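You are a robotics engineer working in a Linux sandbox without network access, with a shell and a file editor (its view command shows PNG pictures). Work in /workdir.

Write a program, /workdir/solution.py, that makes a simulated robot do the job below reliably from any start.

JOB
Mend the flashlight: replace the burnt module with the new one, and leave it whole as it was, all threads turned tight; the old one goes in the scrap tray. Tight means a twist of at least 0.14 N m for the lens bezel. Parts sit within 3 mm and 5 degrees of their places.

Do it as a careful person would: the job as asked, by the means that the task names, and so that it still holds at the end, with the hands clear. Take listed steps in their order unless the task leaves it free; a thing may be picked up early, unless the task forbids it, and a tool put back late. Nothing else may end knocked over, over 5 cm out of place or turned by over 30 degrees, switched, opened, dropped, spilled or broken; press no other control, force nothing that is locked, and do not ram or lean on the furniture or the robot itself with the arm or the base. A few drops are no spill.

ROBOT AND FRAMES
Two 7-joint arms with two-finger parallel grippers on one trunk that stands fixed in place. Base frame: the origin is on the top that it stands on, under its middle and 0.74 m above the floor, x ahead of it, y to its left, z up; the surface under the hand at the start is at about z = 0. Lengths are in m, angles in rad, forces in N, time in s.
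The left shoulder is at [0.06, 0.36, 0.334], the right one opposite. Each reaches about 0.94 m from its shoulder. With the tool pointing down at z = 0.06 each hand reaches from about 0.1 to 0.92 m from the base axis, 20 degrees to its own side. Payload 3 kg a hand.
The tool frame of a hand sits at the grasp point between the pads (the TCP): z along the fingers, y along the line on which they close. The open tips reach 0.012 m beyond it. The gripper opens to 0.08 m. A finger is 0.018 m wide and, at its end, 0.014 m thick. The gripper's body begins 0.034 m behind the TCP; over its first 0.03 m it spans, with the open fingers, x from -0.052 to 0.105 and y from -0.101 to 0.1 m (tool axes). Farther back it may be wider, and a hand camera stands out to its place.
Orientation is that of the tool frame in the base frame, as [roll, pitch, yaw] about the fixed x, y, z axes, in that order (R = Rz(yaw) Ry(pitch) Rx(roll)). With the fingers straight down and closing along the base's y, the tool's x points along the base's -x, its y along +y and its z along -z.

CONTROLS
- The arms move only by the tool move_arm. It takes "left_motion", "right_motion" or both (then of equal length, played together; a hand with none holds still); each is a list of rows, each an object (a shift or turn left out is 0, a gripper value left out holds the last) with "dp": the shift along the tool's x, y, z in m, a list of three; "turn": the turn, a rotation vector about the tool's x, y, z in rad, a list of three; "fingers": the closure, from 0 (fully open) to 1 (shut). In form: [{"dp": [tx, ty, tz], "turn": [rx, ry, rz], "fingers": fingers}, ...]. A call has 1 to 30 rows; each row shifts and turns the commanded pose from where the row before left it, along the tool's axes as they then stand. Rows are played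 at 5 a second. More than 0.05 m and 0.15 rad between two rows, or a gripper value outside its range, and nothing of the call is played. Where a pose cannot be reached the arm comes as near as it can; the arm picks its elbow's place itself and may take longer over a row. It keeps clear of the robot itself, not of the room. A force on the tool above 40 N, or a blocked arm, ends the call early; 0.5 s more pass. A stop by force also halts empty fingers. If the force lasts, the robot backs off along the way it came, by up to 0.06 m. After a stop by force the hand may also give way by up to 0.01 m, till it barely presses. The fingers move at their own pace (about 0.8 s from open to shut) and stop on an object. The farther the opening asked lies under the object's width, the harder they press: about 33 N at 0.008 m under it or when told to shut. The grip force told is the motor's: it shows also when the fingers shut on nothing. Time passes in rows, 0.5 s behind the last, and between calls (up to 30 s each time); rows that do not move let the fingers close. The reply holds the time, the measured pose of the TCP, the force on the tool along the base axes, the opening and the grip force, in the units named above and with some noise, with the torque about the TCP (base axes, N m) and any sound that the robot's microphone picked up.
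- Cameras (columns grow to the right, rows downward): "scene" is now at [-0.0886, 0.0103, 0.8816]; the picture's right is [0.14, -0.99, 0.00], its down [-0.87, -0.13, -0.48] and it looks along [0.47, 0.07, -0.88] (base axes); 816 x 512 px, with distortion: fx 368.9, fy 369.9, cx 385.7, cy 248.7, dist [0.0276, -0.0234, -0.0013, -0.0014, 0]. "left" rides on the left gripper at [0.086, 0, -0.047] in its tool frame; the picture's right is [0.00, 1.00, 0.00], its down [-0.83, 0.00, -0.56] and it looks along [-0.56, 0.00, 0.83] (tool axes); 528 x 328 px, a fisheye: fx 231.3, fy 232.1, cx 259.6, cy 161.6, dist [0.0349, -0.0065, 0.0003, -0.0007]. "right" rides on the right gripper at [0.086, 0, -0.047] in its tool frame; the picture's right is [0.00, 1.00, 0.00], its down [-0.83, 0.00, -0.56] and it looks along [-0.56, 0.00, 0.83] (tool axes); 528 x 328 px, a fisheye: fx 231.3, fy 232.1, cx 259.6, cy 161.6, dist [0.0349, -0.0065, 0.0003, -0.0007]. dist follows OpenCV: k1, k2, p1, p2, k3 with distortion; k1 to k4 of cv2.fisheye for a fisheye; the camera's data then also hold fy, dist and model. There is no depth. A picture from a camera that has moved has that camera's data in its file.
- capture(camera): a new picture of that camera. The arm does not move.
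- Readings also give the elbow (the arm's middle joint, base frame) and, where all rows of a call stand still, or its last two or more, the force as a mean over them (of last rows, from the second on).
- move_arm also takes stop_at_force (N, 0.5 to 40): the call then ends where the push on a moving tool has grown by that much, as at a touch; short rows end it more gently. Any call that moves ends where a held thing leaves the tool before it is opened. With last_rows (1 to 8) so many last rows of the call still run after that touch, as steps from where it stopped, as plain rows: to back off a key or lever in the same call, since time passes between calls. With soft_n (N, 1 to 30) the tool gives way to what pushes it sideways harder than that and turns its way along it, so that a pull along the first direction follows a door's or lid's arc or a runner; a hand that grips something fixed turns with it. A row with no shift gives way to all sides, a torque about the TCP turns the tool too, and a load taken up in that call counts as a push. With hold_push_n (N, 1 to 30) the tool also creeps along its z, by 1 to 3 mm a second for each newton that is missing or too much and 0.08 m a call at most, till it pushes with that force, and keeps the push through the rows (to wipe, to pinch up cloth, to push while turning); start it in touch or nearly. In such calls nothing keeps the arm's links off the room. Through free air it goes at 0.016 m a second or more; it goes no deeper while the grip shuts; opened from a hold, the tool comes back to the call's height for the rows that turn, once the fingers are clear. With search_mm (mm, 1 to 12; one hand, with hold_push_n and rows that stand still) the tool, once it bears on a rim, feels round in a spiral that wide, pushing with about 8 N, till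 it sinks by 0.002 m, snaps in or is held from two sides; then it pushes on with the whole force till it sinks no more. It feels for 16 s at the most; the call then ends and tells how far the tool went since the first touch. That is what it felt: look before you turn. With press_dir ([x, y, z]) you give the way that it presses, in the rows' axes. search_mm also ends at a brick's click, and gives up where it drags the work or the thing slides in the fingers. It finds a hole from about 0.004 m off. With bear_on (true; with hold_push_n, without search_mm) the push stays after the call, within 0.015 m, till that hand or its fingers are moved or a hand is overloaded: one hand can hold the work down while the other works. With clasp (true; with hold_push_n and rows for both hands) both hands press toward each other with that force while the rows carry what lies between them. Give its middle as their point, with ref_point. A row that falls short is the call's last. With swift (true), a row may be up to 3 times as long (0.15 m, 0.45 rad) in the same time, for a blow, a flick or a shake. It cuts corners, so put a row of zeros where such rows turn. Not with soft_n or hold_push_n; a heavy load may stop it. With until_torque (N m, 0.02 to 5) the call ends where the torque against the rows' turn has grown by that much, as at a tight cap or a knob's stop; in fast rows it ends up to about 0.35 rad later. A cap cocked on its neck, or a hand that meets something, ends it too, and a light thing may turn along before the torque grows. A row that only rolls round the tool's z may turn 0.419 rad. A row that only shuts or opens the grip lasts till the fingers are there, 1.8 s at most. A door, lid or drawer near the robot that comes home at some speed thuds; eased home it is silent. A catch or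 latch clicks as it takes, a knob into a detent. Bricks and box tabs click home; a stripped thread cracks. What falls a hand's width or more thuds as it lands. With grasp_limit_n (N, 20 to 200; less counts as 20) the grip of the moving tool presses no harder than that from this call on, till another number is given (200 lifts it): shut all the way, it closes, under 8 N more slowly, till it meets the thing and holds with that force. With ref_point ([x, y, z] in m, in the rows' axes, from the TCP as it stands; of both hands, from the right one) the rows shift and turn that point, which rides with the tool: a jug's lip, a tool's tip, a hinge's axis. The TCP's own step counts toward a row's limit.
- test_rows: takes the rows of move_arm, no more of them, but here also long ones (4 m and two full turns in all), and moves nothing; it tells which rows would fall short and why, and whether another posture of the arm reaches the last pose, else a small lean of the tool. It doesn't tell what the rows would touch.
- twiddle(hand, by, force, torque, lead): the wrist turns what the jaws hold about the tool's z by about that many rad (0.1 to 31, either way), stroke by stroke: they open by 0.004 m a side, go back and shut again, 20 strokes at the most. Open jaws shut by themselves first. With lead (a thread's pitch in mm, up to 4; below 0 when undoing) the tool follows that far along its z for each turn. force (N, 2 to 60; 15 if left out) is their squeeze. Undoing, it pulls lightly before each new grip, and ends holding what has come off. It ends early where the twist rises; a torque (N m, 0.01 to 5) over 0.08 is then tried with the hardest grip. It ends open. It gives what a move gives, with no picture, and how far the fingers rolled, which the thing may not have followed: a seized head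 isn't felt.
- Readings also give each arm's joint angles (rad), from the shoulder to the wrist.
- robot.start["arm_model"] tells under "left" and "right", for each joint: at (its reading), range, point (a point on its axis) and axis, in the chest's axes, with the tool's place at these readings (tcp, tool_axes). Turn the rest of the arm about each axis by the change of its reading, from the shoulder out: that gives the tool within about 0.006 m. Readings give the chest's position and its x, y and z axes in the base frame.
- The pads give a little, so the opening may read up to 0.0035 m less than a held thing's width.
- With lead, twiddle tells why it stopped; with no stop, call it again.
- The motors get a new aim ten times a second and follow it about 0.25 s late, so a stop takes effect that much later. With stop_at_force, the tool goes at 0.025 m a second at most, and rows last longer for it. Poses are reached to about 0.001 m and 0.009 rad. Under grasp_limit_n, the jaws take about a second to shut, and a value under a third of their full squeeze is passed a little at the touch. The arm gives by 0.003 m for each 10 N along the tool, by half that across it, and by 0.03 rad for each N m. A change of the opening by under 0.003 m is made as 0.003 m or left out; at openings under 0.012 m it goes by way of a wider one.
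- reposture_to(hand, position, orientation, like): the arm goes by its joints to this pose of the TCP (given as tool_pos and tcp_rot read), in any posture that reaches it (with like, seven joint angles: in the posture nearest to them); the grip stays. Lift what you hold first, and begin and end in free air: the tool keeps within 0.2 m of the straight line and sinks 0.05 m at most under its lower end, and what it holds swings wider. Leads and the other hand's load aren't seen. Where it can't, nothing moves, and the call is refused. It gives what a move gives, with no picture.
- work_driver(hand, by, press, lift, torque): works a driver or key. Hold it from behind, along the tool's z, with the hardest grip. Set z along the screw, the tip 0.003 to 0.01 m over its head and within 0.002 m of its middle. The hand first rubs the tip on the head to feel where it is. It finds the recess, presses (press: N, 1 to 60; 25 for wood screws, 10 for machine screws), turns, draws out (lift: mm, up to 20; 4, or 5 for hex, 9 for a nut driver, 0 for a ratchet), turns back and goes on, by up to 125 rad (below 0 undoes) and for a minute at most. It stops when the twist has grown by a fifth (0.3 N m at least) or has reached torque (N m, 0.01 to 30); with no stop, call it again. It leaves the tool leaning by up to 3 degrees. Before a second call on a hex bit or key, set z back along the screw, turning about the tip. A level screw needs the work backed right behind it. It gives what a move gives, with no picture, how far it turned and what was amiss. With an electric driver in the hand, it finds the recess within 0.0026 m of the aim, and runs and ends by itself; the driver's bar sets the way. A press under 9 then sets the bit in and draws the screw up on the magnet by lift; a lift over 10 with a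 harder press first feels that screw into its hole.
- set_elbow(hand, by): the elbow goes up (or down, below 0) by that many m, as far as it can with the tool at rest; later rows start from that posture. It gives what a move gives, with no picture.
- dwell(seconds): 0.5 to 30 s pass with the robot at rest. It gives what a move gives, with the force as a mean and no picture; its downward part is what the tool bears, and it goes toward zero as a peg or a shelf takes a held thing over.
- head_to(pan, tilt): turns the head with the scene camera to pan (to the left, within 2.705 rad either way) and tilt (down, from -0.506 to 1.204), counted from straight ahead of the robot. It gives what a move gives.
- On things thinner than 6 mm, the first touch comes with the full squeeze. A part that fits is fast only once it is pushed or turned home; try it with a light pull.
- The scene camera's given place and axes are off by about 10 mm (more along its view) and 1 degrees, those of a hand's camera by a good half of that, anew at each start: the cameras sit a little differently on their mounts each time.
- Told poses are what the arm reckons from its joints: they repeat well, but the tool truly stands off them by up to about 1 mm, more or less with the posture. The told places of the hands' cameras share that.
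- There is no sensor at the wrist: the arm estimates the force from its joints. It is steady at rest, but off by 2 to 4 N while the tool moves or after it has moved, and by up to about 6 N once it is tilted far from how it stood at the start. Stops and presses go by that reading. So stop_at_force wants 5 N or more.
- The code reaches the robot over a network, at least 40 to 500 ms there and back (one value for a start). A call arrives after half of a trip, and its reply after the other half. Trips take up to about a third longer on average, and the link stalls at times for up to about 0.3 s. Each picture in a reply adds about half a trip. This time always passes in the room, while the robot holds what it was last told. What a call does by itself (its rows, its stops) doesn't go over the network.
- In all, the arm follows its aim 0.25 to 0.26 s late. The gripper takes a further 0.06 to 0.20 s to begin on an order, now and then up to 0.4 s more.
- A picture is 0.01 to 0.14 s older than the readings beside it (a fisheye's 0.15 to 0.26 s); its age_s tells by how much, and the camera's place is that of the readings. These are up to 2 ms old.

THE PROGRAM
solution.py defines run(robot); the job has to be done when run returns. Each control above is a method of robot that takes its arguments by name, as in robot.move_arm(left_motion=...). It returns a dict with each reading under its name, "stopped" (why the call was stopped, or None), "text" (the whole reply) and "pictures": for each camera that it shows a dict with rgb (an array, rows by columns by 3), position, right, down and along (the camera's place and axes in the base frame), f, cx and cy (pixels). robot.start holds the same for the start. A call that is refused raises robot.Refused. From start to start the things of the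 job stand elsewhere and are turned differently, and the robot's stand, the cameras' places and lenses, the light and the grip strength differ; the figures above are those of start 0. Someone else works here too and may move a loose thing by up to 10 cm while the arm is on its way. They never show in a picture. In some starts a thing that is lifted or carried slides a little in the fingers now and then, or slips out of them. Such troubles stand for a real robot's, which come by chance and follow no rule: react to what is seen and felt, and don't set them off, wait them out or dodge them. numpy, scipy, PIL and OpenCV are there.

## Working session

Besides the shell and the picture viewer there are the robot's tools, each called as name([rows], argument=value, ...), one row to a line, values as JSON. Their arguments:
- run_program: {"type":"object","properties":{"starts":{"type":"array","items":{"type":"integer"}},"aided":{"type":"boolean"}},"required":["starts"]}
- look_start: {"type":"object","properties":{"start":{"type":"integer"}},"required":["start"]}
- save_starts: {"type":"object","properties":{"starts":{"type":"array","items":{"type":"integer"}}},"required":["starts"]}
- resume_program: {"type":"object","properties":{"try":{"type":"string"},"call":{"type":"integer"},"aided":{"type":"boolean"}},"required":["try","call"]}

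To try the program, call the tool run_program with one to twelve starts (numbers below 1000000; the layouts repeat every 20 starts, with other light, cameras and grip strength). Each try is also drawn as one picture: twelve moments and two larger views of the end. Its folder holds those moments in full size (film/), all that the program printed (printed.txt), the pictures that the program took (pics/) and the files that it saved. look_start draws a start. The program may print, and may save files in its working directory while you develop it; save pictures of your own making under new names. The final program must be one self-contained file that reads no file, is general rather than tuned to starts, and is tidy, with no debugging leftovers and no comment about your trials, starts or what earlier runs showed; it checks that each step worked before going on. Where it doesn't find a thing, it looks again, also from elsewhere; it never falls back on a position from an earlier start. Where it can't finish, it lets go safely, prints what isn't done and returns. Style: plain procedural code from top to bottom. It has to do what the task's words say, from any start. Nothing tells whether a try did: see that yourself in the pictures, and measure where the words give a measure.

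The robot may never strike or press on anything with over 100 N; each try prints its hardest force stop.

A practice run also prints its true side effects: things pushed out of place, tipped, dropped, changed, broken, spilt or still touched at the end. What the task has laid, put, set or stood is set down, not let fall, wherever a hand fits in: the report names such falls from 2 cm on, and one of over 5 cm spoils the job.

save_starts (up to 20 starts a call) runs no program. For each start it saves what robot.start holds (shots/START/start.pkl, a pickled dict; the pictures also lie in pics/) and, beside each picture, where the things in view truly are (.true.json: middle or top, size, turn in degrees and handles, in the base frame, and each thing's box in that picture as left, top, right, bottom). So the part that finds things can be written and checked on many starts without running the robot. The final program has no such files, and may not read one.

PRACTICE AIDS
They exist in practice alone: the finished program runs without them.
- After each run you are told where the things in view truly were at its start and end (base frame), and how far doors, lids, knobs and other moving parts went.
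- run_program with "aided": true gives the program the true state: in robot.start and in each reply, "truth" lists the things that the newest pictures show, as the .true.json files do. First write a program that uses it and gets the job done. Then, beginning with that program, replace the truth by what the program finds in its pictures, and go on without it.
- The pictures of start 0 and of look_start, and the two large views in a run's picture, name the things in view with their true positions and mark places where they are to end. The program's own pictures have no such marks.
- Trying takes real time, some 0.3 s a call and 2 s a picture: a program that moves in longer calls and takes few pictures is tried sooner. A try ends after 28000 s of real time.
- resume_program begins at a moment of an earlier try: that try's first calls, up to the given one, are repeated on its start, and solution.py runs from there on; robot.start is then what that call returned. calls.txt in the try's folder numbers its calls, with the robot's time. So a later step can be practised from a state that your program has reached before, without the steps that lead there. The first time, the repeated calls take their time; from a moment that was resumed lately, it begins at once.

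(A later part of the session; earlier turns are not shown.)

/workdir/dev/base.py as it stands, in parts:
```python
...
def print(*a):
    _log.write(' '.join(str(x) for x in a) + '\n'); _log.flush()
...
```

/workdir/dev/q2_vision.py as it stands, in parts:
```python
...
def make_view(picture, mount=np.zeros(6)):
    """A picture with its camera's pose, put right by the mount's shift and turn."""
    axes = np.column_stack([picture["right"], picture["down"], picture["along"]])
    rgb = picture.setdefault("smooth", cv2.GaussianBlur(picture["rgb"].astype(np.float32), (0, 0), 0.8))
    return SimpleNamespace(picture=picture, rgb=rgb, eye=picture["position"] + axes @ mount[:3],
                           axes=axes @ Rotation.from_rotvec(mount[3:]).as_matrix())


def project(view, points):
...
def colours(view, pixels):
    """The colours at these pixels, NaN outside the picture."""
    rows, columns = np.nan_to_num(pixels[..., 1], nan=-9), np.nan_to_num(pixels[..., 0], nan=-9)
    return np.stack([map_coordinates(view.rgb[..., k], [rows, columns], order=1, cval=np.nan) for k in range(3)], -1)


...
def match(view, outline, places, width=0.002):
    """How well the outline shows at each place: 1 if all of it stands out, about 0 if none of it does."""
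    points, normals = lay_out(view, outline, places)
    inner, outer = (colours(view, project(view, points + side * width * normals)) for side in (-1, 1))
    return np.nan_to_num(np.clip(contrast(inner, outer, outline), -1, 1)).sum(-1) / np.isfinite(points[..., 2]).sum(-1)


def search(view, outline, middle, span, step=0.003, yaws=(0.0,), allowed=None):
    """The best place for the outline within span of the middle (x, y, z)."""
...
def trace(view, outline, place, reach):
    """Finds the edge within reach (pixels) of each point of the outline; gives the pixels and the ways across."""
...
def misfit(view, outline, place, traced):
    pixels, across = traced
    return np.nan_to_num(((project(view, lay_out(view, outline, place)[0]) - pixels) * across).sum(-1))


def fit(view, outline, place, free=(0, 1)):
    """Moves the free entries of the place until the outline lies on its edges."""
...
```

View /workdir/my/s1.png

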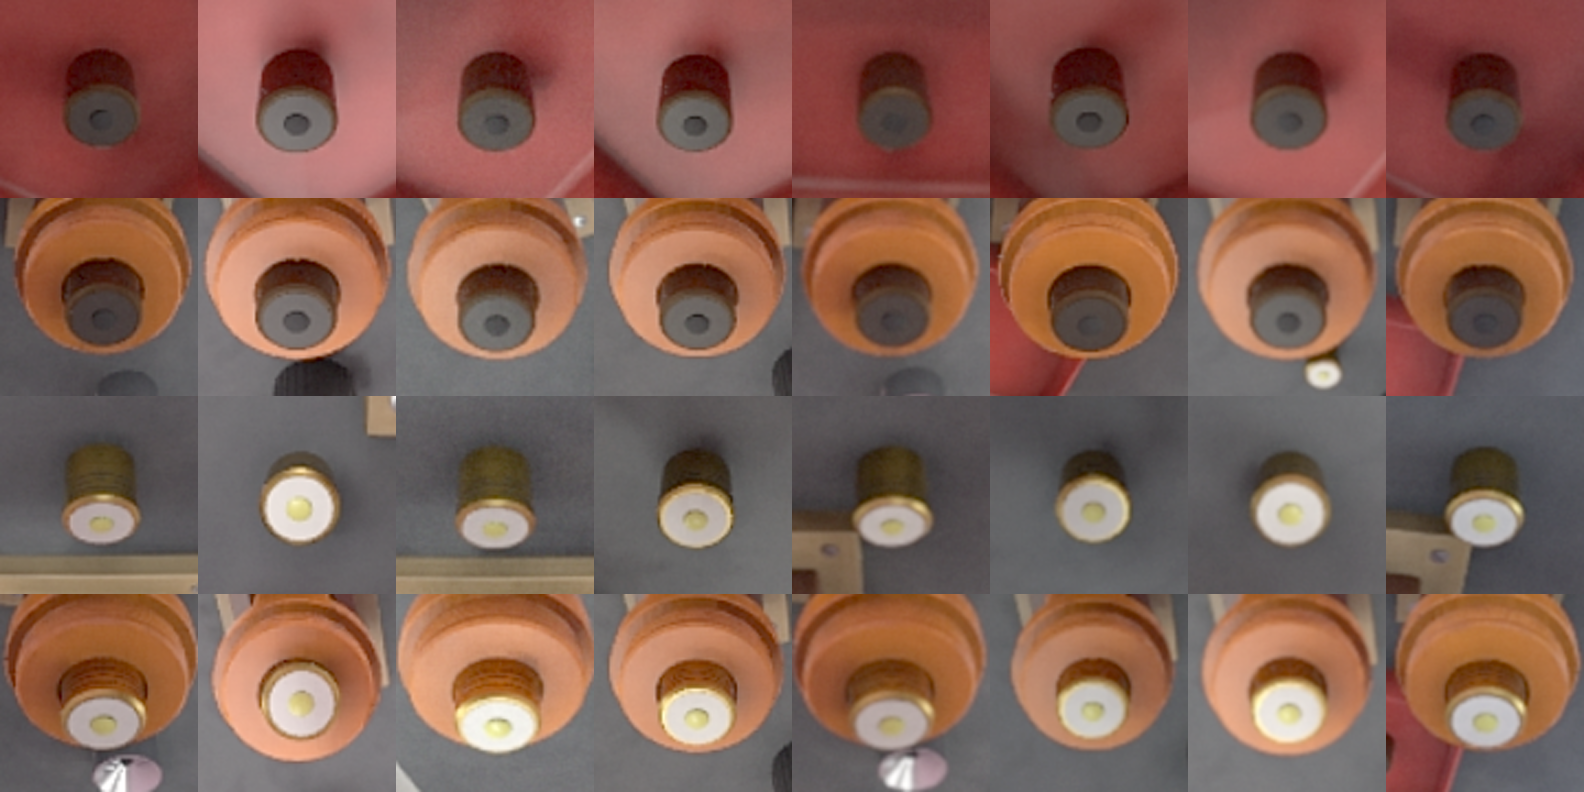

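```bash
mkdir -p /workdir/src && cd /workdir/src && cat > 0_dev.py <<'EOF'
import pickle as _pk
_log = open("log.txt", "w")
def dev(*a):
    import numpy as _n
    _log.write(" ".join(str(_n.round(x, 4)) if isinstance(x, (float, _n.ndarray)) else str(x) for x in a) + "\n"); _log.flush()
def log_move(job, hand):
    r = job.reading
    extra = [l for l in r["text"].split("\n") if not l.startswith(("left_", "right_", "chest", "head", "t:", "left joints", "right joints", "stops so far", "stopped"))]
    dev("   mv", hand[0], r["t"], r[hand + "_tool_pos"], "F", r[hand + "_force"], "Mz", r[hand + "_moment"][2], "w", r[hand + "_gripper_width"], "q", [round(q, 1) for q in r[hand + "_joint angles"]], ("STOP " + r["stopped"][:90]) if r["stopped"] else "", ("NOTE %s" % extra) if extra else "")
def record(job, camera, r):
    import inspect
    tag = "/".join(f.function for f in inspect.stack()[2:4])
    with open("meta.pkl", "ab") as f:
        _pk.dump({"camera": camera, "tag": tag, "truth": r.get("truth"), "pic": {k: v for k, v in r["pictures"][camera].items() if k != "rgb"},
                  "mount": job.mounts.get(camera), "lamp": job.lamp, "parts": dict(job.parts), "step": getattr(job, "step", None),
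                  "read": {k: v for k, v in job.reading.items() if k not in ("pictures", "truth", "text", "arm_model")}}, f)
    dev("  pic", camera, tag, " | ".join("%s %s %s" % (t["name"][:4], t["centre"], t["tilt"]) for t in r.get("truth") or [] if t["name"] in ("lens bezel", "reflector", "burnt module", "new module")))
EOF
cat > 1_head.py <<'EOF'
"""Mends a flashlight: bezel and reflector off, burnt module to the scrap tray, new module in, all back on and tight."""
import math
from types import SimpleNamespace

import cv2
import numpy as np
from scipy.ndimage import distance_transform_edt, map_coordinates
from scipy.optimize import least_squares
from scipy.spatial.transform import Rotation

HANDS = ("left", "right")
SHOULDER = {"left": np.array([0.06, 0.36]), "right": np.array([0.06, -0.36])}
SIDE = {"left": 1.0, "right": -1.0}
UP = np.array([0.0, 0.0, 1.0])
TRAVEL_Z, OVERVIEW_Z, REST_Z = 0.225, 0.31, 0.40
HOVER = 0.065
WRIST_SWING, STROKE = 2.3, 4.1

MAT_Z, TRAY_FLOOR_Z, TRAY_RIM_Z, NECK_Z = 0.002, 0.006, 0.030, 0.130
TRAY_HALF, CARTON_HALF = np.array([0.060, 0.050]), np.array([0.120, 0.100, 0.075])
LEAFLET_LEAN, LEAFLET_LENGTH, LEAFLET_WIDTH = 0.52, 0.31, 0.50
THREAD_PITCH, THREAD_ANGLE, BEZEL_TIGHT_Z = 0.0015, 6 * math.pi, 0.1415

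# seat: height of the part's middle on the flashlight; grip: TCP above that middle; gap: opening to take it with;
# slack: how far above its seat it may seem to stop and still be in
PARTS = {
    "bezel": SimpleNamespace(radius=0.028, height=0.043, seat=0.146, grip=0.0065, gap=0.080, slack=0.0035),
    "reflector": SimpleNamespace(radius=0.022, height=0.028, seat=0.144, grip=0.004, gap=0.068, slack=0.005),
    "burnt module": SimpleNamespace(radius=0.011, height=0.022, seat=0.131, grip=0.0125, gap=0.044, slack=0.005),
    "new module": SimpleNamespace(radius=0.011, height=0.022, seat=0.131, grip=0.0125, gap=0.044, slack=0.005),
}


class Unfinished(Exception):
    """A step did not work, even after trying again."""


def wrap(angle):
    return (angle + math.pi) % (2 * math.pi) - math.pi


def unit(vector):
    return vector / np.linalg.norm(vector, axis=-1, keepdims=True)


def spin(angle):
    return Rotation.from_euler("z", angle).as_matrix()


def at_height(point, z):
    return np.array([point[0], point[1], z])


def apart(one, other):
    """The distance on the table's plane."""
    return np.linalg.norm(np.asarray(one)[..., :2] - np.asarray(other)[..., :2], axis=-1)


EOF
cat > 2_motion.py <<'EOF'
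# ---------------------------------------------------------------- moving the hands

def tool_axes(yaw, lean=0.0):
    """Fingers down, hand camera toward the robot at yaw 0; a lean above 0 raises the camera."""
    return spin(yaw) @ np.diag([-1.0, 1.0, -1.0]) @ Rotation.from_euler("y", lean).as_matrix()


def tool_pose(job, hand):
    axes = Rotation.from_euler("xyz", job.reading[hand + "_tcp_rot"]).as_matrix()
    return np.array(job.reading[hand + "_tool_pos"], float), axes


def yaw_and_lean(axes):
    return math.atan2(-axes[0, 1], axes[1, 1]), math.atan2(axes[2, 0], -axes[2, 2])


def middle_yaw(hand, point):
    """The yaw that puts the last joint in the middle of its range when the hand is at this point."""
    dx, dy = np.asarray(point)[:2] - SHOULDER[hand]
    return math.atan2(dy, dx) - SIDE[hand] * math.pi / 4


def wrist_angle(job, hand):
    position, axes = tool_pose(job, hand)
    return wrap(yaw_and_lean(axes)[0] - middle_yaw(hand, position))


def play(job, hand, rows, **options):
    """Plays the rows; returns why they were stopped, or None."""
    for first in range(0, len(rows), 30):
        job.reading = job.robot.move_arm(**{hand + "_motion": rows[first:first + 30]}, **options)
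        log_move(job, hand)  # DEV
        if job.reading["stopped"]:
            return job.reading["stopped"]
    return None


def move(job, hand, target, yaw, lean=0.0, step=0.035, **options):
    """Goes along a straight line, easing in and out, and never takes the wrist through its end stop."""
    position, axes = tool_pose(job, hand)
    yaw_now, lean_now = yaw_and_lean(axes)
    sweep = wrap(yaw - middle_yaw(hand, target)) + middle_yaw(hand, target) - wrist_angle(job, hand) - middle_yaw(hand, position)
    askew = Rotation.from_matrix(axes.T @ tool_axes(yaw_now, lean_now)).as_rotvec()
    way = np.asarray(target, float) - position
    count = max(1, math.ceil(max(np.linalg.norm(way) / step, (abs(sweep) + abs(lean - lean_now) + np.linalg.norm(askew)) / 0.12)))
    pace = np.array([0.3, 0.7] + [1.0] * (count - 2) + [0.7, 0.3] if count > 2 else [1.0] * count)
    rows, done = [], 0.0
    for share in pace / pace.sum():
        done += share
        after = tool_axes(yaw_now + done * sweep, lean_now + done * (lean - lean_now)) @ Rotation.from_rotvec((done - 1) * askew).as_matrix()
        rows.append({"dp": (axes.T @ way * share).tolist(), "turn": Rotation.from_matrix(axes.T @ after).as_rotvec().tolist()})
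        axes = after
    return play(job, hand, rows, **options)


def roll(job, hand, by, z, step, **options):
    """Turns the upright hand about its own axis (clockwise from above if by is above 0) while it goes to the height z."""
    count = max(1, math.ceil(abs(by) / step))
    drop = tool_pose(job, hand)[0][2] - z
    return play(job, hand, [{"dp": [0.0, 0.0, drop / count], "turn": [0.0, 0.0, by / count]}] * count, **options)


def miss(job, hand, target):
    return np.linalg.norm(tool_pose(job, hand)[0] - target)


def settle(job, hand, target, yaw, lean=0.0):
    """Takes out what a move has left over."""
    for _ in range(2):
        if miss(job, hand, target) > 0.0006:
            move(job, hand, target, yaw, lean, step=0.005)


def set_gap(job, hand, gap, **options):
    play(job, hand, [{"fingers": 1.0 - gap / 0.08}], **options)


def holds(job, hand, name):
    width = job.reading[hand + "_gripper_width"]
    return abs(width - 2 * PARTS[name].radius + 0.001) < 0.003 and job.reading[hand + "_finger_force"] > 8


def rise(job, hand, z):
    """Backs off along the fingers if the hand leans near the table, then goes straight up."""
    position, axes = tool_pose(job, hand)
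    yaw, lean = yaw_and_lean(axes)
    stopped = None
    if abs(lean) > 0.1 and position[2] < 0.07:
        position = position - axes[:, 2] * (0.09 - position[2]) / math.cos(lean)
        stopped = move(job, hand, position, yaw, lean, step=0.02)
    if not stopped and position[2] < z - 0.005:
        stopped = move(job, hand, at_height(position, z), yaw, lean, step=0.025)
    return stopped


def rest(job, hand):
    place = np.array([0.40, SIDE[hand] * 0.58, REST_Z])
    if miss(job, hand, place) > 0.02:
        rise(job, hand, 0.33)
        for point in (at_height((tool_pose(job, hand)[0] + place) / 2, REST_Z), place):
            move(job, hand, point, middle_yaw(hand, place), step=0.045)


def travel(job, hand, target, yaw, lean=0.0):
    """Goes to a pose over the top of everything on the mat, with the other hand out of the way; tells if it got there."""
    rest(job, HANDS[1 - HANDS.index(hand)])
    if abs(tool_pose(job, hand)[0][1]) > 0.45:
        middle = middle_yaw(hand, target)
        move(job, hand, [0.42, SIDE[hand] * 0.22, 0.37], middle + wrap(yaw - middle) / 2, step=0.045)
    stopped = rise(job, hand, TRAVEL_Z) or move(job, hand, at_height(target, max(TRAVEL_Z, target[2])), yaw, lean)
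    if not stopped and target[2] < TRAVEL_Z:
        stopped = move(job, hand, target, yaw, lean, step=0.025)
    return not stopped and miss(job, hand, target) < 0.005


EOF
cat > 3_vision.py <<'EOF'
# ---------------------------------------------------------------- outlines of the things

LIGHT, BLUE, WARM, RED = np.array([[1, 1, 1], [0, 0, 3], [3, 0, -3], [3, -3, 0]]) / 3


def edge(points, normals, near, far, tint):
    """An edge seen from above, at the height near where it faces the camera and far where it faces away.
    A height of None leaves that side out. The tint is the colour that grows across it toward the inside."""
    heights = [math.nan if z is None else z for z in (near, far)]
    return np.column_stack([points, normals, np.tile([*heights, *tint], (len(points), 1))])


def circle(count):
    angles = np.linspace(0, 2 * math.pi, count, endpoint=False)
    return np.column_stack([np.cos(angles), np.sin(angles)])


def ring(radius, near, far, tint, count=40):
    return edge(radius * circle(count), circle(count), near, far, tint)


def rectangle(half, near, far, tint):
    normals = np.repeat([[1, 0], [0, 1], [-1, 0], [0, -1]], 14, axis=0)
    along = np.tile(np.linspace(-0.85, 0.85, 14), 4)[:, None] * normals[:, ::-1]
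    return edge((normals + along) * half, normals, near, far, tint)


HOLDER = rectangle([0.0423, 0.0552], 0.006, 0.0106, 5 * WARM)
HEAD = np.vstack([ring(0.0222, None, 0.1565, 5 * LIGHT), ring(0.0265, 0.117, None, -3 * WARM)])
LAMP = np.vstack([ring(0.0222, 0.1565, 0.1565, 3 * LIGHT, 56), HOLDER])
TRAY = rectangle(TRAY_HALF, MAT_Z, TRAY_RIM_Z, 2 * RED)
CARTON = rectangle(CARTON_HALF[:2], 0.0, 2 * CARTON_HALF[2], 4 * WARM)
LEAFLET = edge(np.column_stack([np.zeros(40), np.linspace(-0.15, 0.15, 40)]), np.tile([-1, 0], (40, 1)), MAT_Z, MAT_Z, 2 * LIGHT)
LIP = ring(0.0244, None, 0.0212, -10 * LIGHT)

# The parts' outlines lie round their middles. Each comes with the match that it needs where the part is expected,
# and the one that it needs anywhere else.
OUTLINES = {
    "bezel": (np.vstack([ring(0.0272, -0.0222, None, -10 * LIGHT, 60), LIP]), 0.45, 0.78),
    "reflector": (np.vstack([ring(0.022, 0.014, 0.014, 4 * LIGHT), ring(0.0045, 0.001, 0.001, -3 * LIGHT, 12)]), 0.45, 0.72),
    "burnt module": (ring(0.0107, -0.0102, 0.010, -3 * RED), 0.5, 0.75),
    "new module": (np.vstack([ring(0.0092, 0.0113, 0.0113, 3 * BLUE), ring(0.0035, 0.012, 0.012, 5 * WARM, 16),
                              ring(0.0108, -0.0103, None, 4 * WARM, 16)]), 0.45, 0.55),
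}


EOF
sed -n '/finding outlines in pictures/,$p' ../dev/q2_vision.py >> 3_vision.py
cat >> 3_vision.py <<'EOF'


def locate(view, outline, middle, span, allowed=None):
    """The middle of the round thing that matches best within span, and that match."""
    place = search(view, outline, middle, span, 0.004, allowed=allowed)
    place = fit(view, outline, search(view, outline, place, 0.004, 0.002))
    return place[:3], match(view, outline, place)


def solve_mount(pictures, lamp, yaw):
    """The camera's shift and turn on its mount and the flashlight's place that best explain these pictures of it."""
    spread = np.array([0.004, 0.004, 0.010, 0.01, 0.01, 0.01])

    def place(unknown):
        return np.array([*(lamp + 0.01 * unknown[6:8]), 0.0, yaw + 0.1 * unknown[8]])

    def views(unknown):
        return [make_view(picture, spread * unknown[:6]) for picture in pictures]

    def misfits(unknown):
        return np.concatenate([0.3 * unknown] + [misfit(view, outline, place(unknown), edges) for view, pair in zip(views(unknown), traced)
                                                for outline, edges in zip((HEAD, HOLDER), pair)])

    unknown, traced = np.zeros(9), []
    for view in views(unknown):
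        head = fit(view, HEAD, search(view, HEAD, at_height(lamp, 0.0), 0.03, 0.002), (0, 1, 2))
        holder = fit(view, HOLDER, search(view, HOLDER, at_height(lamp, 0.0), 0.03, yaws=[yaw]), (0, 1, 2, 3))
        traced.append([trace(view, HEAD, head, 3), trace(view, HOLDER, holder, 3)])
    for scale in (3.0, 1.0, 0.5):
        unknown = least_squares(misfits, unknown, loss="cauchy", f_scale=scale).x
        traced = [[trace(view, outline, place(unknown), 3) for outline in (HEAD, HOLDER)] for view in views(unknown)]
    return spread * unknown[:6], place(unknown), np.median([match(view, HEAD, place(unknown), 0.001) for view in views(unknown)])


EOF
cat > 4_room.py <<'EOF'
# ---------------------------------------------------------------- finding room for a hand

def box_points(low, high, spacing=0.012):
    lines = [np.linspace(a, b, max(2, math.ceil((b - a) / spacing) + 1)) for a, b in zip(low, high)]
    points = np.stack(np.meshgrid(*lines), -1).reshape(-1, 3)
    return points[np.any(np.isclose(points, low) | np.isclose(points, high), axis=1)]


HAND_BODY = np.vstack([
    box_points([-0.022, -0.102, -0.105], [0.022, 0.102, -0.034], 0.018),    # palm
    box_points([-0.053, -0.017, -0.082], [-0.028, 0.017, -0.043]),          # box on the palm's back
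    box_points([0.072, -0.018, -0.080], [0.110, 0.018, -0.042]),            # camera
    box_points([0.020, -0.006, -0.095], [0.075, 0.006, -0.065], 0.02),      # its stalk
    box_points([-0.035, -0.090, -0.140], [0.035, -0.040, -0.105], 0.025),   # grip on the flange
    [[*point, z] for point in 0.046 * circle(20) for z in np.linspace(-0.095, -0.23, 6)]])  # flange and wrist
YAWS = np.radians(np.arange(0, 360, 10))
LEANS = (0.0, -0.15, 0.15, -0.3, 0.3, -0.44, 0.45)


def finger_points(gap):
    finger = np.vstack([box_points([-0.009, gap / 2, -0.006], [0.009, gap / 2 + 0.014, 0.012], 0.009),
                        box_points([-0.011, gap / 2 + 0.015, -0.034], [0.011, gap / 2 + 0.03, -0.02])])
    return np.vstack([finger, finger * [1, -1, 1]])


def on_lamp(job, name):
    return job.parts[name][2] > 0.1


def in_tray(job, points):
    return np.all(np.abs((points[..., :2] - job.tray[:2]) @ spin(job.tray[3])[:2, :2]) < TRAY_HALF, axis=-1)


def standing(job, name, point):
    """The middle of a part that stands on the mat or in the tray at this point."""
    return at_height(point, (TRAY_FLOOR_Z if in_tray(job, point) else MAT_Z) + PARTS[name].height / 2)


def obstacles(job, without):
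    """What stands on the table, as boxes (middle, axes, half sizes, radius by which the sides are rounded out)."""
    others = [name for name in job.parts if name != without]
    top = max([NECK_Z] + [job.parts[name][2] + PARTS[name].height / 2 for name in others])
    turned = spin(job.holder_yaw)
    boxes = [(at_height(job.lamp, 0.006), turned, [0.043, 0.056, 0.006], 0.0),
             (at_height(job.lamp, 0.030), turned, [0.028, 0.034, 0.031], 0.0),
             (at_height(job.lamp, 0.070), turned, [0.018, 0.023, 0.040], 0.0),
             (at_height(job.lamp, (0.104 + top) / 2), turned, [0.0, 0.0, (top - 0.104) / 2], 0.028)]
    boxes += [(job.parts[name], turned, [0.0, 0.0, PARTS[name].height / 2], PARTS[name].radius)
              for name in others if not on_lamp(job, name)]
    tray, turned = at_height(job.tray, TRAY_RIM_Z / 2), spin(job.tray[3])
    for k in (0, 1):
        half = np.append(TRAY_HALF, TRAY_RIM_Z / 2)
        half[k] = 0.002
        boxes += [(tray + sign * turned[:, k] * (TRAY_HALF[k] - 0.002), turned, half, 0.0) for sign in (-1, 1)]
    if job.leaflet is not None:
        axes = spin(job.leaflet[3]) @ Rotation.from_euler("y", LEAFLET_LEAN).as_matrix()
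        half = np.array([0.25, LEAFLET_WIDTH / 2, LEAFLET_LENGTH / 2])
        boxes.append((job.leaflet[:3] + axes @ (half * [1, 0, 1]), axes, half, 0.0))
    return boxes + [(at_height(carton, CARTON_HALF[2]), spin(carton[3]), CARTON_HALF, 0.0) for carton in job.cartons]


def distances(points, boxes):
    nearest = np.full(points.shape[:-1], np.inf)
    for middle, axes, half, radius in boxes:
        beyond = np.abs((points - middle) @ axes) - half
        flat = np.linalg.norm(np.maximum(beyond[..., :2], 0), axis=-1) + np.minimum(beyond[..., :2].max(-1), 0) - radius
        gap = np.hypot(np.maximum(flat, 0), np.maximum(beyond[..., 2], 0)) + np.minimum(np.maximum(flat, beyond[..., 2]), 0)
        nearest = np.minimum(nearest, gap)
    return nearest


def room(boxes, hand, tcp, yaw, lean, gap):
    """The least distance between the hand and the things on its way down to this pose."""
    axes = tool_axes(yaw, lean)
    back = -axes[:, 2] * max(0.0, 0.09 - tcp[2]) / math.cos(lean)
    way = np.array([tcp, tcp + back / 3, tcp + back * 2 / 3, tcp + back, tcp + back + 0.04 * UP])
    body = way[:, None] + HAND_BODY @ axes.T
    fingers = way[:, None] + finger_points(gap) @ axes.T
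    wrist = way - 0.207 * axes[:, 2] + 0.088 * unit(at_height(SHOULDER[hand] - tcp[:2], 0.0))
    return min(distances(body, boxes).min(), body[..., 2].min() - MAT_Z, distances(wrist, boxes).min() - 0.07,
               3 * distances(fingers, boxes).min())


def strain(hand, tcp, yaw, lean):
    """How awkward a pose is for the arm, counted like missing room."""
    span = apart(tcp - 0.207 * tool_axes(yaw, lean)[:, 2], SHOULDER[hand])
    twist = abs(wrap(yaw - middle_yaw(hand, tcp)))
    return (0.05 * max(0.0, 0.44 - span) + 0.5 * max(0.0, 0.345 - span) + 0.3 * max(0.0, span - 0.70)
            + 0.001 * twist + 0.1 * max(0.0, twist - WRIST_SWING) + 0.02 * abs(lean))


def plan_pose(job, hand, name, middle, leans):
    """The pose for holding an upright part at this place that has most room and is easy to reach."""
    boxes, part = obstacles(job, name), PARTS[name]
    best = SimpleNamespace(merit=-math.inf)
    for lean in leans:
        tcp = middle + UP * (part.grip + 0.012 * (math.cos(lean) - 1) + 0.009 * abs(math.sin(lean)))
        for yaw in YAWS:
            cost = strain(hand, tcp, yaw, lean)
            if 0.03 - cost > best.merit:
                merit = min(room(boxes, hand, tcp, yaw, lean, part.gap), 0.03) - cost
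                if merit > best.merit:
                    best = SimpleNamespace(hand=hand, tcp=tcp, yaw=yaw, lean=lean, merit=merit)
    return best


def above(pose, distance):
    """A point on the way to a pose: along the fingers near the table, straight up over the flashlight."""
    return pose.tcp + distance * (-tool_axes(pose.yaw, pose.lean)[:, 2] if pose.tcp[2] < 0.1 else UP)


def goal_point(job, name, goal):
    """Where the part's middle is to be: in its seat, in the tray, or on the barest stretch of mat near by."""
    if goal == "flashlight":
        return at_height(job.lamp, PARTS[name].seat)
    if goal == "tray":
        return standing(job, name, job.tray)
    merit = np.minimum(distances(job.mat + 0.02 * UP, obstacles(job, name)), 0.10) + np.minimum(job.bare, 0.08)
    merit -= 0.1 * apart(job.mat, job.lamp) + in_tray(job, job.mat)
    merit -= sum(0.05 * np.maximum(0.0, 0.36 - apart(job.mat, SHOULDER[hand])) for hand in HANDS)
    return standing(job, name, job.mat[np.argmax(merit)])


def plan_grasp(job, name, goal):
    """The grasp, by either hand, that leaves most room both for taking the part and for putting it down."""
    plans = []
    for hand in HANDS:
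        grasp = plan_pose(job, hand, name, job.parts[name], [0.0] if on_lamp(job, name) else LEANS)
        release = plan_pose(job, hand, name, goal_point(job, name, goal), [grasp.lean])
        at_work = abs(tool_pose(job, hand)[0][1]) < 0.45
        plans.append((min(grasp.merit, release.merit) + 0.2 * (grasp.merit + release.merit) + 0.003 * at_work, grasp))
    return max(plans, key=lambda plan: plan[0])[1]


EOF
cat > 5_look.py <<'EOF'
# ---------------------------------------------------------------- looking for the things

# Poses from which a hand's camera overlooks the mat: x and y from the flashlight, height, yaw and lean.
OVERVIEWS = [(0.085, 0.09, OVERVIEW_Z, 0.0, 0.35), (0.085, -0.09, OVERVIEW_Z, 0.0, 0.35),
             (0.02, -0.16, TRAVEL_Z, 0.0, 0.3), (0.0, 0.0, TRAVEL_Z, 0.0, 0.3), (0.02, 0.16, TRAVEL_Z, 0.0, 0.3),
             (0.07, 0.10, TRAVEL_Z, 0.0, 0.0), (0.07, -0.10, TRAVEL_Z, 0.0, 0.0)]


def look(job, camera):
    reply = job.robot.capture(camera=camera)
    record(job, camera, reply)  # DEV
    return make_view(reply["pictures"][camera], job.mounts.get(camera, np.zeros(6)))


def overlook(job, hand, overview):
    x, y, z, yaw, lean = overview
    travel(job, hand, at_height(job.lamp + [x, y], z), yaw, lean)
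    return look(job, hand)


def clear_of_fingers(view, points):
    return project(view, points)[..., 1] < 0.66 * len(view.rgb)


def find_lamp(job):
    """Finds the flashlight in its holder roughly, with the head's camera."""
    for pan in (None, 0.0, 0.4, -0.4):
        if pan is not None:
            job.reading = job.robot.head_to(pan=pan, tilt=1.0)
        view = look(job, "scene")
        place = search(view, LAMP, [0.4, 0.0, 0.0], 0.35, 0.005, [0.0] if pan is None else np.arange(-1.5, 1.6, 0.3))
        dev("LAMP", place, match(view, LAMP, place, 0.004))  # DEV
        if match(view, LAMP, place, 0.004) > 0.6:
            job.lamp, job.holder_yaw = place[:2], place[3]
            return
    raise Unfinished("the flashlight was not found")


def calibrate(job, hand):
    """Views the flashlight from all sides to learn its place and how this hand's camera sits; returns the overviews."""
    for turn in (0.0, 0.2, -0.2):
        overviews = [overlook(job, hand, overview) for overview in OVERVIEWS[:2][::int(SIDE[hand])]]
        places = [search(view, LAMP, at_height(job.lamp, 0.0), 0.05, 0.003, job.holder_yaw + np.arange(-0.2, 0.21, 0.1)) for view in overviews]
        place = max(zip(overviews, places), key=lambda pair: match(pair[0], LAMP, pair[1], 0.003))[1]
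        dev("ROUGH", places, [match(v, LAMP, p, 0.003) for v, p in zip(overviews, places)])  # DEV
        pictures = [view.picture for view in overviews]
        for wrist in (2.0, 0.0, -2.0):
            travel(job, hand, at_height(place, TRAVEL_Z - 0.015), middle_yaw(hand, place) + SIDE[hand] * (wrist + turn))
            pictures.append(look(job, hand).picture)
        mount, place, quality = solve_mount(pictures, place[:2], place[3])
        dev("MOUNT", hand, mount, place, quality)  # DEV
        if quality > 0.75:
            job.mounts[hand], job.lamp_for[hand] = mount, place[:2]
            job.lamp, job.holder_yaw = place[:2], place[3]
            return [make_view(view.picture, mount) for view in overviews]
    raise Unfinished("the flashlight could not be made out closely")


def best_of(views, outline, middle, span, step, yaws, allowed=None, free=(0, 1, 3)):
    """The best place for a large outline in any of the views, and its match."""
    places = [fit(view, outline, search(view, outline, middle, span, step, yaws, allowed), free) for view in views]
    matches = [match(view, outline, place, step / 2) for view, place in zip(views, places)]
    return places[np.argmax(matches)], max(matches)


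def see_tray(job, views, middle, span):
    place, score = best_of(views, TRAY, at_height(middle, 0.0), span, 0.008, np.arange(0, math.pi, 0.13))
    dev("TRAY", place, score)  # DEV
    if score > 0.45:
        job.tray = place
    return score > 0.45


def see_surroundings(job, views):
    """Notes the leaflet that leans behind the flashlight, cartons beside the mat, and where the mat is bare."""
    place, score = best_of(views, LEAFLET, at_height(job.lamp + [0.19, 0.0], 0.0), 0.12, 0.006, np.arange(-0.5, 0.51, 0.04),
                           lambda places: abs(places[:, 1] - job.lamp[1]) < 0.004, (0, 3))
    dev("LEAFLET", place, score)  # DEV
    job.leaflet = place if score > 0.5 else None
    for side in SIDE.values():
        place, score = best_of(views, CARTON, at_height(job.lamp + [0.12, 0.5 * side], 0.0), 0.24, 0.016, np.arange(0, math.pi, 0.2),
                               lambda places: abs(places[:, 1] - job.lamp[1]) > 0.35)
        dev("CARTON", place - np.append(job.lamp, [0, 0]), score)  # DEV
        job.cartons += [place] if score > 0.3 else []
    shifts = np.arange(-0.30, 0.301, 0.01)
    grid = np.stack(np.meshgrid(job.lamp[0] + shifts, job.lamp[1] + shifts, MAT_Z), -1)[:, :, 0]
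    bare = np.zeros(grid.shape[:2], bool)
    for view in views:
        seen = colours(view, project(view, grid))
        ratio = (seen + 5) / (np.nanmedian(seen[apart(grid, job.lamp) < 0.13], axis=0) + 5)
        bare |= (ratio.min(-1) > 0.55) & (ratio.max(-1) < 1.6) & (np.ptp(ratio, axis=-1) < 0.2 * ratio.max(-1)) & clear_of_fingers(view, grid)
    job.mat, job.bare = grid.reshape(-1, 3), 0.01 * distance_transform_edt(np.pad(bare, 1))[1:-1, 1:-1].ravel()
    np.save("bare.npy", bare)  # DEV


def see_part(job, view, name, expected=None):
    """Looks for a loose part where it is expected, then all over the mat; notes its place and tells if it was seen."""
    outline, likely, sure = OUTLINES[name]
    boxes = obstacles(job, name)

    def allowed(places):
        return (distances(places[:, :3], boxes) > PARTS[name].radius - 0.008) & clear_of_fingers(view, places[:, :3])

    middle, score = locate(view, outline, expected, 0.008) if expected is not None else (None, 0.0)
    dev("SEE", name, "expected", expected, "near", middle, score)  # DEV
    if score < sure:
        other, better = locate(view, outline, at_height(job.lamp, MAT_Z + PARTS[name].height / 2), 0.30, allowed)
        dev("SEE", name, "wide", other, better)  # DEV
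        if better >= sure:
            middle, score = other, better
    if score >= likely:
        job.parts[name] = standing(job, name, middle)
    return score >= likely


def look_round(job, hand, name):
    dev("LOOK ROUND", name)  # DEV
    return any(see_part(job, overlook(job, hand, overview), name) for overview in OVERVIEWS)


def look_at_lamp(job, hand):
    travel(job, hand, at_height(job.lamp_for[hand], TRAVEL_Z - 0.015), middle_yaw(hand, job.lamp))
    return look(job, hand)


def bezel_height(job, hand):
    view = look_at_lamp(job, hand)
    places = np.array([[*job.lamp_for[hand], z, 0.0] for z in np.arange(0.135, 0.156, 0.0005)])
    return fit(view, LIP, places[np.argmax(match(view, LIP, places, 0.001))], (2,))[2]


def survey(job):
    for hand in HANDS:
        rest(job, hand)
    find_lamp(job)
    hands = sorted(HANDS, key=lambda hand: apart(job.lamp, SHOULDER[hand]))
    views = [view for hand in hands for view in calibrate(job, hand)]
    job.turner = hands[-1]
    job.parts = {name: at_height(job.lamp, PARTS[name].seat) for name in ("bezel", "reflector", "burnt module")}
    see_surroundings(job, views)
    if not (see_tray(job, views, job.lamp, 0.28)
            or any(see_tray(job, [overlook(job, job.turner, overview)], job.lamp, 0.28) for overview in OVERVIEWS[2:])):
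        raise Unfinished("the scrap tray was not found")
    if not (any(see_part(job, view, "new module") for view in views[::-1]) or look_round(job, job.turner, "new module")):
        raise Unfinished("the new module was not found")


EOF
cat > 6_job.py <<'EOF'
# ---------------------------------------------------------------- carrying parts

def take(job, name, grasp):
    """Goes over a part, looks whether it is still there and grips it; tells if it holds it."""
    hand, pose = grasp.hand, (grasp.yaw, grasp.lean)
    set_gap(job, hand, PARTS[name].gap)
    if not travel(job, hand, above(grasp, HOVER), *pose):
        return False
    expected = job.parts[name]
    if on_lamp(job, name):
        grasp.tcp = at_height(job.lamp_for[hand], grasp.tcp[2])
    elif not see_part(job, look(job, hand), name, expected):
        look_round(job, hand, name)
        return False
    elif apart(job.parts[name], expected) > 0.004:
        dev("MOVED", name, expected, job.parts[name])  # DEV
        return False
    grasp.tcp = grasp.tcp + job.parts[name] - expected
    move(job, hand, above(grasp, 0.03), *pose, step=0.015)
    if not move(job, hand, grasp.tcp, *pose, step=0.005, stop_at_force=10):
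        settle(job, hand, grasp.tcp, *pose)
        set_gap(job, hand, 0.0)
        if holds(job, hand, name):
            job.held = (name, grasp)
            return True
    dev("MISSED", name, tool_pose(job, hand)[0], job.reading[hand + "_gripper_width"])  # DEV
    set_gap(job, hand, PARTS[name].gap)
    if on_lamp(job, name):
        look_round(job, hand, name)
    return False


def lower(job, name, release, shifts):
    """Lowers the held part until it bears, and feels its way in by these shifts if it bears too high."""
    hand, pose = release.hand, (release.yaw, release.lean)
    clear = 0.03
    for shift in shifts:
        tcp = release.tcp + spin(release.yaw)[:, :2] @ shift
        move(job, hand, tcp + clear * UP, *pose, step=0.005)
        settle(job, hand, tcp + clear * UP, *pose)
        if not holds(job, hand, name):
            return False
        move(job, hand, tcp - 0.005 * UP, *pose, step=0.003, stop_at_force=7)
        left = tool_pose(job, hand)[0][2] - tcp[2]
        dev("DOWN", name, shift, left)  # DEV
        if left < PARTS[name].slack or not holds(job, hand, name):
            return holds(job, hand, name)
        clear = left + 0.002
        move(job, hand, tcp + clear * UP, *pose, step=0.005)
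    return False


def put(job, goal):
    """Carries the held part to its goal and sets it down there, or on the mat if it won't go in; tells where it went."""
    name, grasp = job.held
    hand = grasp.hand
    job.lamp = job.lamp_for[hand]
    for _ in range(6):
        target = goal_point(job, name, goal)
        release = plan_pose(job, hand, name, target, [grasp.lean])
        pose = (release.yaw, release.lean)
        dev("PUT", name, goal, release.tcp, pose, release.merit)  # DEV
        if goal == "tray" and travel(job, hand, above(release, 0.12), *pose):
            if not see_tray(job, [look(job, hand)], target, 0.15):
                any(see_tray(job, [overlook(job, hand, overview)], job.lamp, 0.28) for overview in OVERVIEWS[:2])
            if apart(job.tray, target) > 0.01:
                continue
        shifts = FEELING_ROUND if goal == "flashlight" else FEELING_ROUND[:1]
        arrived = holds(job, hand, name) and (move(job, hand, above(release, 0.045), *pose, step=0.02) is None if goal == "tray"
                                              else travel(job, hand, above(release, 0.045), *pose))
        down = arrived and lower(job, name, release, shifts)
        if down or not holds(job, hand, name):
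            position = tool_pose(job, hand)[0]
            over_lamp = apart(position, job.lamp) < 0.02
            job.parts[name] = at_height(job.lamp, PARTS[name].seat) if over_lamp else standing(job, name, position)
            job.held = None
            if not down: dev("LOST", name, position)  # DEV
            set_gap(job, hand, PARTS[name].gap if down else 0.08)
            if down:
                move(job, hand, above(release, HOVER), *pose, step=0.02)
            return goal if down else None
        if arrived and goal == "mat":
            job.bare[apart(job.mat, target) < 0.07] = -1.0
        elif arrived and goal == "flashlight":
            goal = "mat"
    raise Unfinished(f"the {name} could not be set down")


def is_placed(job, hand, name, goal):
    """Looks whether a part that has just been let go stands where it should."""
    if goal != "flashlight":
        seen = see_part(job, look(job, hand), name, job.parts[name]) or look_round(job, hand, name)
        return seen and in_tray(job, job.parts[name]) == (goal == "tray")
    outline, likely, _ = OUTLINES[name]
    middle, score = locate(look_at_lamp(job, hand), outline, job.parts[name], 0.008)
    dev("SEATED", name, middle - job.parts[name], score)  # DEV
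    return score > 0.3 and apart(middle, job.parts[name]) < 0.004


def bring(job, name, goal):
    job.step = (name, goal)  # DEV
    for _ in range(10):
        grasp = plan_grasp(job, name, goal)
        dev("BRING", name, goal, grasp.hand, grasp.tcp, grasp.yaw, grasp.lean, grasp.merit)  # DEV
        if take(job, name, grasp) and put(job, goal) == goal and is_placed(job, grasp.hand, name, goal):
            return
    raise Unfinished(f"the {name} could not be brought to the {goal}")


# ---------------------------------------------------------------- turning the bezel

def come_round_bezel(job, wrist, z):
    hand = job.turner
    yaw = middle_yaw(hand, job.lamp) + wrist
    set_gap(job, hand, 0.08)
    if (not travel(job, hand, at_height(job.lamp_for[hand], z + 0.04), yaw)
            or move(job, hand, at_height(job.lamp_for[hand], z), yaw, step=0.005, stop_at_force=10)):
        raise Unfinished("the hand could not get round the bezel")


def regrip(job, wrist, z, **options):
    hand = job.turner
    set_gap(job, hand, 0.072)
    roll(job, hand, wrist_angle(job, hand) - wrist, z, 0.4)
    settle(job, hand, at_height(job.lamp_for[hand], z), middle_yaw(hand, job.lamp) + wrist)
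    set_gap(job, hand, 0.0, **options)
    if not holds(job, hand, "bezel"):
        raise Unfinished("the bezel could not be gripped")


def unscrew(job):
    """Turns the bezel off its thread, following the thread's rise, until it is seen to stand higher."""
    hand, part = job.turner, PARTS["bezel"]
    job.whole_height = bezel_height(job, hand)
    z = BEZEL_TIGHT_Z + part.grip
    for strokes in (math.ceil(THREAD_ANGLE / STROKE) + 1, 3, 3):
        come_round_bezel(job, -STROKE / 2, z)
        for _ in range(strokes):
            regrip(job, -STROKE / 2, z)
            z = min(z + THREAD_PITCH * STROKE / (2 * math.pi), part.seat + part.grip)
            roll(job, hand, -STROKE, z, 0.3)
        set_gap(job, hand, 0.08)
        risen = bezel_height(job, hand) - job.whole_height
        dev("RISEN", job.whole_height, risen)  # DEV
        if risen > 0.003:
            return
    raise Unfinished("the bezel did not come loose")


def tighten(job):
    """Leans on the thread's stop in small steps; tells if the twist rose clearly and fell again on letting go.
    Both margins are wider than the error of the arm's torque reading."""
    hand = job.turner
    set_gap(job, hand, 0.072)
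    free = job.reading[hand + "_moment"][2]
    set_gap(job, hand, 0.0, grasp_limit_n=200)
    z = tool_pose(job, hand)[0][2]
    for _ in range(16):
        roll(job, hand, 0.012, z, 0.012)
        twist = job.reading[hand + "_moment"][2]
        if twist - free > 0.6:
            break
    set_gap(job, hand, 0.072)
    dev("TIGHTEN", twist - free, twist - job.reading[hand + "_moment"][2])  # DEV
    return twist - free > 0.6 and twist - job.reading[hand + "_moment"][2] > 0.35


def screw_on(job):
    """Runs the bezel down with a light grip, which slips before the thread can suffer, then turns it tight."""
    hand, part = job.turner, PARTS["bezel"]
    z = part.seat + part.grip
    come_round_bezel(job, STROKE / 2, z)
    turned = 0.0
    for _ in range(12):
        regrip(job, STROKE / 2, z, grasp_limit_n=20)
        lead = THREAD_PITCH * min(STROKE, max(0.0, THREAD_ANGLE - turned)) / (2 * math.pi)
        stopped = roll(job, hand, STROKE, z - lead - 0.0005, 0.25 if turned + STROKE < THREAD_ANGLE - 1 else 0.1, until_torque=0.45)
        turned += STROKE / 2 - wrist_angle(job, hand)
        z = part.seat + part.grip - THREAD_PITCH * min(turned, THREAD_ANGLE) / (2 * math.pi)
        dev("TURNED", turned, stopped)  # DEV
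        if turned > THREAD_ANGLE - 2.0 and (stopped or turned > THREAD_ANGLE) and tighten(job):
            break
    else:
        raise Unfinished("the bezel did not turn tight")
    set_gap(job, hand, 0.08)
    proud = bezel_height(job, hand) - job.whole_height
    dev("PROUD", proud)  # DEV
    if proud > 0.0025:
        raise Unfinished("the bezel is tight but stands higher than it did")


# ---------------------------------------------------------------- the job

def let_go(job):
    """Sets down what is held, opens both hands and takes them away."""
    if job.held:
        try:
            put(job, "mat")
        except (Unfinished, job.robot.Refused) as trouble:
            print("While letting go:", trouble)
    for hand in HANDS:
        set_gap(job, hand, 0.08)
        rest(job, hand)


def run(robot):
    job = SimpleNamespace(robot=robot, reading=robot.start, mounts={}, lamp=None, lamp_for={}, parts={}, cartons=[], held=None)
    steps = [("find the things", survey),
             ("unscrew the bezel", unscrew),
             ("lay the bezel aside", bring, "bezel", "mat"),
             ("lay the reflector aside", bring, "reflector", "mat"),
             ("put the burnt module in the scrap tray", bring, "burnt module", "tray"),
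             ("seat the new module", bring, "new module", "flashlight"),
             ("seat the reflector", bring, "reflector", "flashlight"),
             ("set the bezel on", bring, "bezel", "flashlight"),
             ("screw the bezel tight", screw_on)]
    for done, (_, step, *arguments) in enumerate(steps):
        try:
            step(job, *arguments)
        except (Unfinished, robot.Refused) as trouble:
            print(f"Stopped because {trouble}. Not done: " + ", ".join(words for words, *_ in steps[done:]) + ".")
            break
    else:
        print("The flashlight is mended and the burnt module is in the scrap tray.")
    let_go(job)
EOF
python3 - <<'EOF'
import re
p='/workdir/src/6_job.py'; s=open(p).read()
s=s.replace('''carrying parts

def take''','''carrying parts

FEELING_ROUND = np.vstack([[0.0, 0.0], 0.0016 * circle(6), 0.0032 * circle(10), [[0.005, 0.0], [-0.005, 0.0]]])


def take''')
open(p,'w').write(s)
EOF
cat > build.sh <<'EOF'
#!/bin/sh
cd /workdir/src
if [ "$1" = final ]; then cat [1-6]_*.py | grep -v '# DEV$' > ../solution.py; else cat [0-6]_*.py $1 > ../solution.py; fi
python3 -m pyflakes ../solution.py 2>/dev/null; python3 -m py_compile ../solution.py && wc -l ../solution.py
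EOF
chmod +x build.sh; ./build.sh; sed -n '/def search/,/^def trace/p' 3_vision.py
```

```text
868 ../solution.py
def search(view, outline, middle, span, step=0.003, yaws=(0.0,), allowed=None):
    """The best place for the outline within span of the middle (x, y, z)."""
    shifts = np.arange(-span, span + step / 2, step)
    places = np.stack(np.meshgrid(middle[0] + shifts, middle[1] + shifts, [middle[2]], yaws), -1).reshape(-1, 4)
    if allowed:
        places = places[allowed(places)]
    chunks = np.array_split(places, len(places) // 4000 + 1)
    return places[np.argmax(np.concatenate([match(view, outline[::2], chunk, 0.8 * step) for chunk in chunks]))]


def trace(view, outline, place, reach):
```

run_program(starts=[23], aided=true)

```text
start 23: the program ran to its end; ended at 546 s after 253 calls; force stops 0; side effects: none; picture: runs/018_start23/film.png
truly, at the start (base frame, m): new module middle [0.384, -0.104, 0.013], turned -23.0 degrees; reflector middle [0.325, -0.03, 0.144], turned -90.0 degrees; lens bezel middle [0.325, -0.03, 0.142], turned -90.0 degrees; burnt module middle [0.325, -0.03, 0.131], turned -90.0 degrees; scrap tray top [0.337, 0.153, 0.006], turned -80.0 degrees; flashlight leaflet middle [0.553, -0.003, 0.135], turned -81.0 degrees; flashlight middle [0.325, -0.03, 0.071], turned -90.0 degrees; carton of reflectors middle [0.59, -0.435, 0.075], turned -94.0 degrees; brass thumb nut middle [0.44, 0.34, 0.009], turned -90.0 degrees; scrap tray middle [0.337, 0.153, 0.016], turned -80.0 degrees; short led strip middle [0.309, 0.312, 0.027], turned 180.0 degrees; short led strip middle [0.309, 0.343, 0.027], turned 180.0 degrees; short led strip middle [0.309, 0.374, 0.027], turned 180.0 degrees; brass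 thumb nut middle [0.44, 0.415, 0.009], turned -90.0 degrees; short led strip middle [0.309, 0.405, 0.027], turned 180.0 degrees; short led strip middle [0.309, 0.436, 0.027], turned 180.0 degrees
truly, at the end (base frame, m): new module middle [0.325, -0.03, 0.131], turned -14.0 degrees; reflector middle [0.326, -0.03, 0.144], turned 99.0 degrees; lens bezel middle [0.325, -0.03, 0.142], turned -124.0 degrees; burnt module middle [0.335, 0.154, 0.017], turned -110.0 degrees; scrap tray top [0.337, 0.153, 0.006], turned -80.0 degrees; red work lamp middle [0.365, -0.67, 0.028], turned -90.0 degrees; pressure bar middle [0.365, 0.492, 0.009], turned 0.0 degrees; jig leaflet middle [0.634, 0.69, 0.135], turned -90.0 degrees; carton of reflectors middle [0.59, -0.435, 0.075], turned -94.0 degrees; short led strip middle [0.309, 0.436, 0.027], turned 180.0 degrees; yellow work lamp middle [0.365, -0.775, 0.028], turned -90.0 degrees; short led strip middle [0.309, 0.405, 0.027], turned 180.0 degrees; brass thumb nut middle [0.44, 0.415, 0.009], turned -90.0 degrees; short led strip middle [0.309, 0.374, 0.027], turned 180.0 degrees
The flashlight is mended and the burnt module is in the scrap tray.
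```

```bash
cd /workdir/runs/018_start23; grep -v "^   mv" log.txt | grep -v "^  pic" | cut -c1-260
```

```text
LAMP [ 0.34 -0.03  0.    0.  ] 0.8822
ROUGH [array([ 0.332, -0.026,  0.   ,  0.   ]), array([ 0.332, -0.023,  0.   ,  0.   ])] [np.float64(0.832045700233288), np.float64(0.8114829279729447)]
MOUNT right [-0.006  -0.006  -0.0067 -0.0029 -0.0035 -0.001 ] [ 3.248e-01 -3.090e-02  0.000e+00 -2.000e-04] 0.9484
ROUGH [array([ 3.19768026e-01, -3.58613521e-02,  0.00000000e+00, -2.47713868e-04]), array([ 3.19768026e-01, -2.98613521e-02,  0.00000000e+00, -2.47713868e-04])] [np.float64(0.6714423742843774), np.float64(0.7452421795159757)]
MOUNT left [ 0.0022  0.0012  0.0081 -0.0024  0.0002  0.0148] [ 3.246e-01 -2.980e-02  0.000e+00  1.000e-04] 0.9532
LEAFLET [ 0.4609 -0.0298  0.      0.1544] 0.9188
CARTON [-0.0491  0.4268  0.      0.0021] 0.3155
CARTON [ 0.2662 -0.4068  0.     -0.0605] 0.5506
TRAY [0.3357 0.154  0.     1.7449] 0.9989
SEE new module expected None near None 0.0
SEE new module wide [ 0.3837 -0.1043  0.013 ] 0.8177
RISEN 0.1415 0.0044
BRING bezel mat left [ 0.3246 -0.0298  0.1525] 4.5379 0.0 0.0285
PUT bezel mat [ 0.3046 -0.1898  0.03  ] (np.float64(4.014257279586958), 0.0) 0.0297
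DOWN bezel [0. 0.] -0.0003
SEE bezel expected [ 0.3049 -0.19    0.0235] near [ 0.305  -0.1893  0.0235] 0.8381
BRING reflector mat left [ 0.3246 -0.0298  0.148 ] 4.5379 0.0 0.018
PUT reflector mat [ 0.4146 -0.2198  0.02  ] (np.float64(0.3490658503988659), 0.0) 0.0203
DOWN reflector [0. 0.] 0.0002
SEE reflector expected [ 0.4146 -0.2197  0.016 ] near [ 0.4141 -0.2195  0.016 ] 0.9591
BRING burnt module tray left [ 0.3246 -0.0298  0.1435] 4.5379 0.0 0.0045
PUT burnt module tray [0.3357 0.154  0.0295] (np.float64(4.1887902047863905), 0.0) 0.0241
TRAY [0.336  0.1539 0.     1.7473] 0.9954
DOWN burnt module [0. 0.] 0.0005
SEE burnt module expected [0.3348 0.1541 0.017 ] near [0.3347 0.1549 0.017 ] 0.7999
BRING new module flashlight right [ 0.3837 -0.1043  0.0255] 1.5708 0.0 0.0138
SEE new module expected [ 0.3837 -0.1043  0.013 ] near [ 0.3839 -0.105   0.013 ] 0.9912
PUT new module flashlight [ 0.3248 -0.0309  0.1435] (np.float64(1.7453292519943295), 0.0) 0.0036
DOWN new module [0. 0.] 0.0002
SEATED new module [ 0.0008 -0.0003  0.    ] 0.8032
BRING reflector flashlight right [ 0.4141 -0.2195  0.02  ] 0.5236 0.0 0.022
SEE reflector expected [ 0.4141 -0.2195  0.016 ] near [ 0.4138 -0.2209  0.016 ] 0.9923
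PUT reflector flashlight [ 0.3248 -0.0309  0.148 ] (np.float64(1.7453292519943295), 0.0) 0.0171
DOWN reflector [0. 0.] -0.0003
SEATED reflector [ 0.0002 -0.0001  0.    ] 0.8666
BRING bezel flashlight left [ 0.305  -0.1893  0.03  ] 4.0143 0.0 0.0297
SEE bezel expected [ 0.305  -0.1893  0.0235] near [ 0.3051 -0.1893  0.0235] 0.8236
PUT bezel flashlight [ 0.3246 -0.0298  0.1525] (np.float64(4.537856055185257), 0.0) 0.0285
DOWN bezel [0. 0.] 0.0008
SEATED bezel [0.0011 0.0017 0.    ] 0.9966
TURNED 4.1068 None
TURNED 8.2093 None
TURNED 12.3166 None
TURNED 16.418 None
TURNED 18.9107 stopped in row 26 (left hand): the torque grew by the amount asked; the commanded pose is now the measured one
TIGHTEN 0.66 0.71
PROUD 0.0001
```

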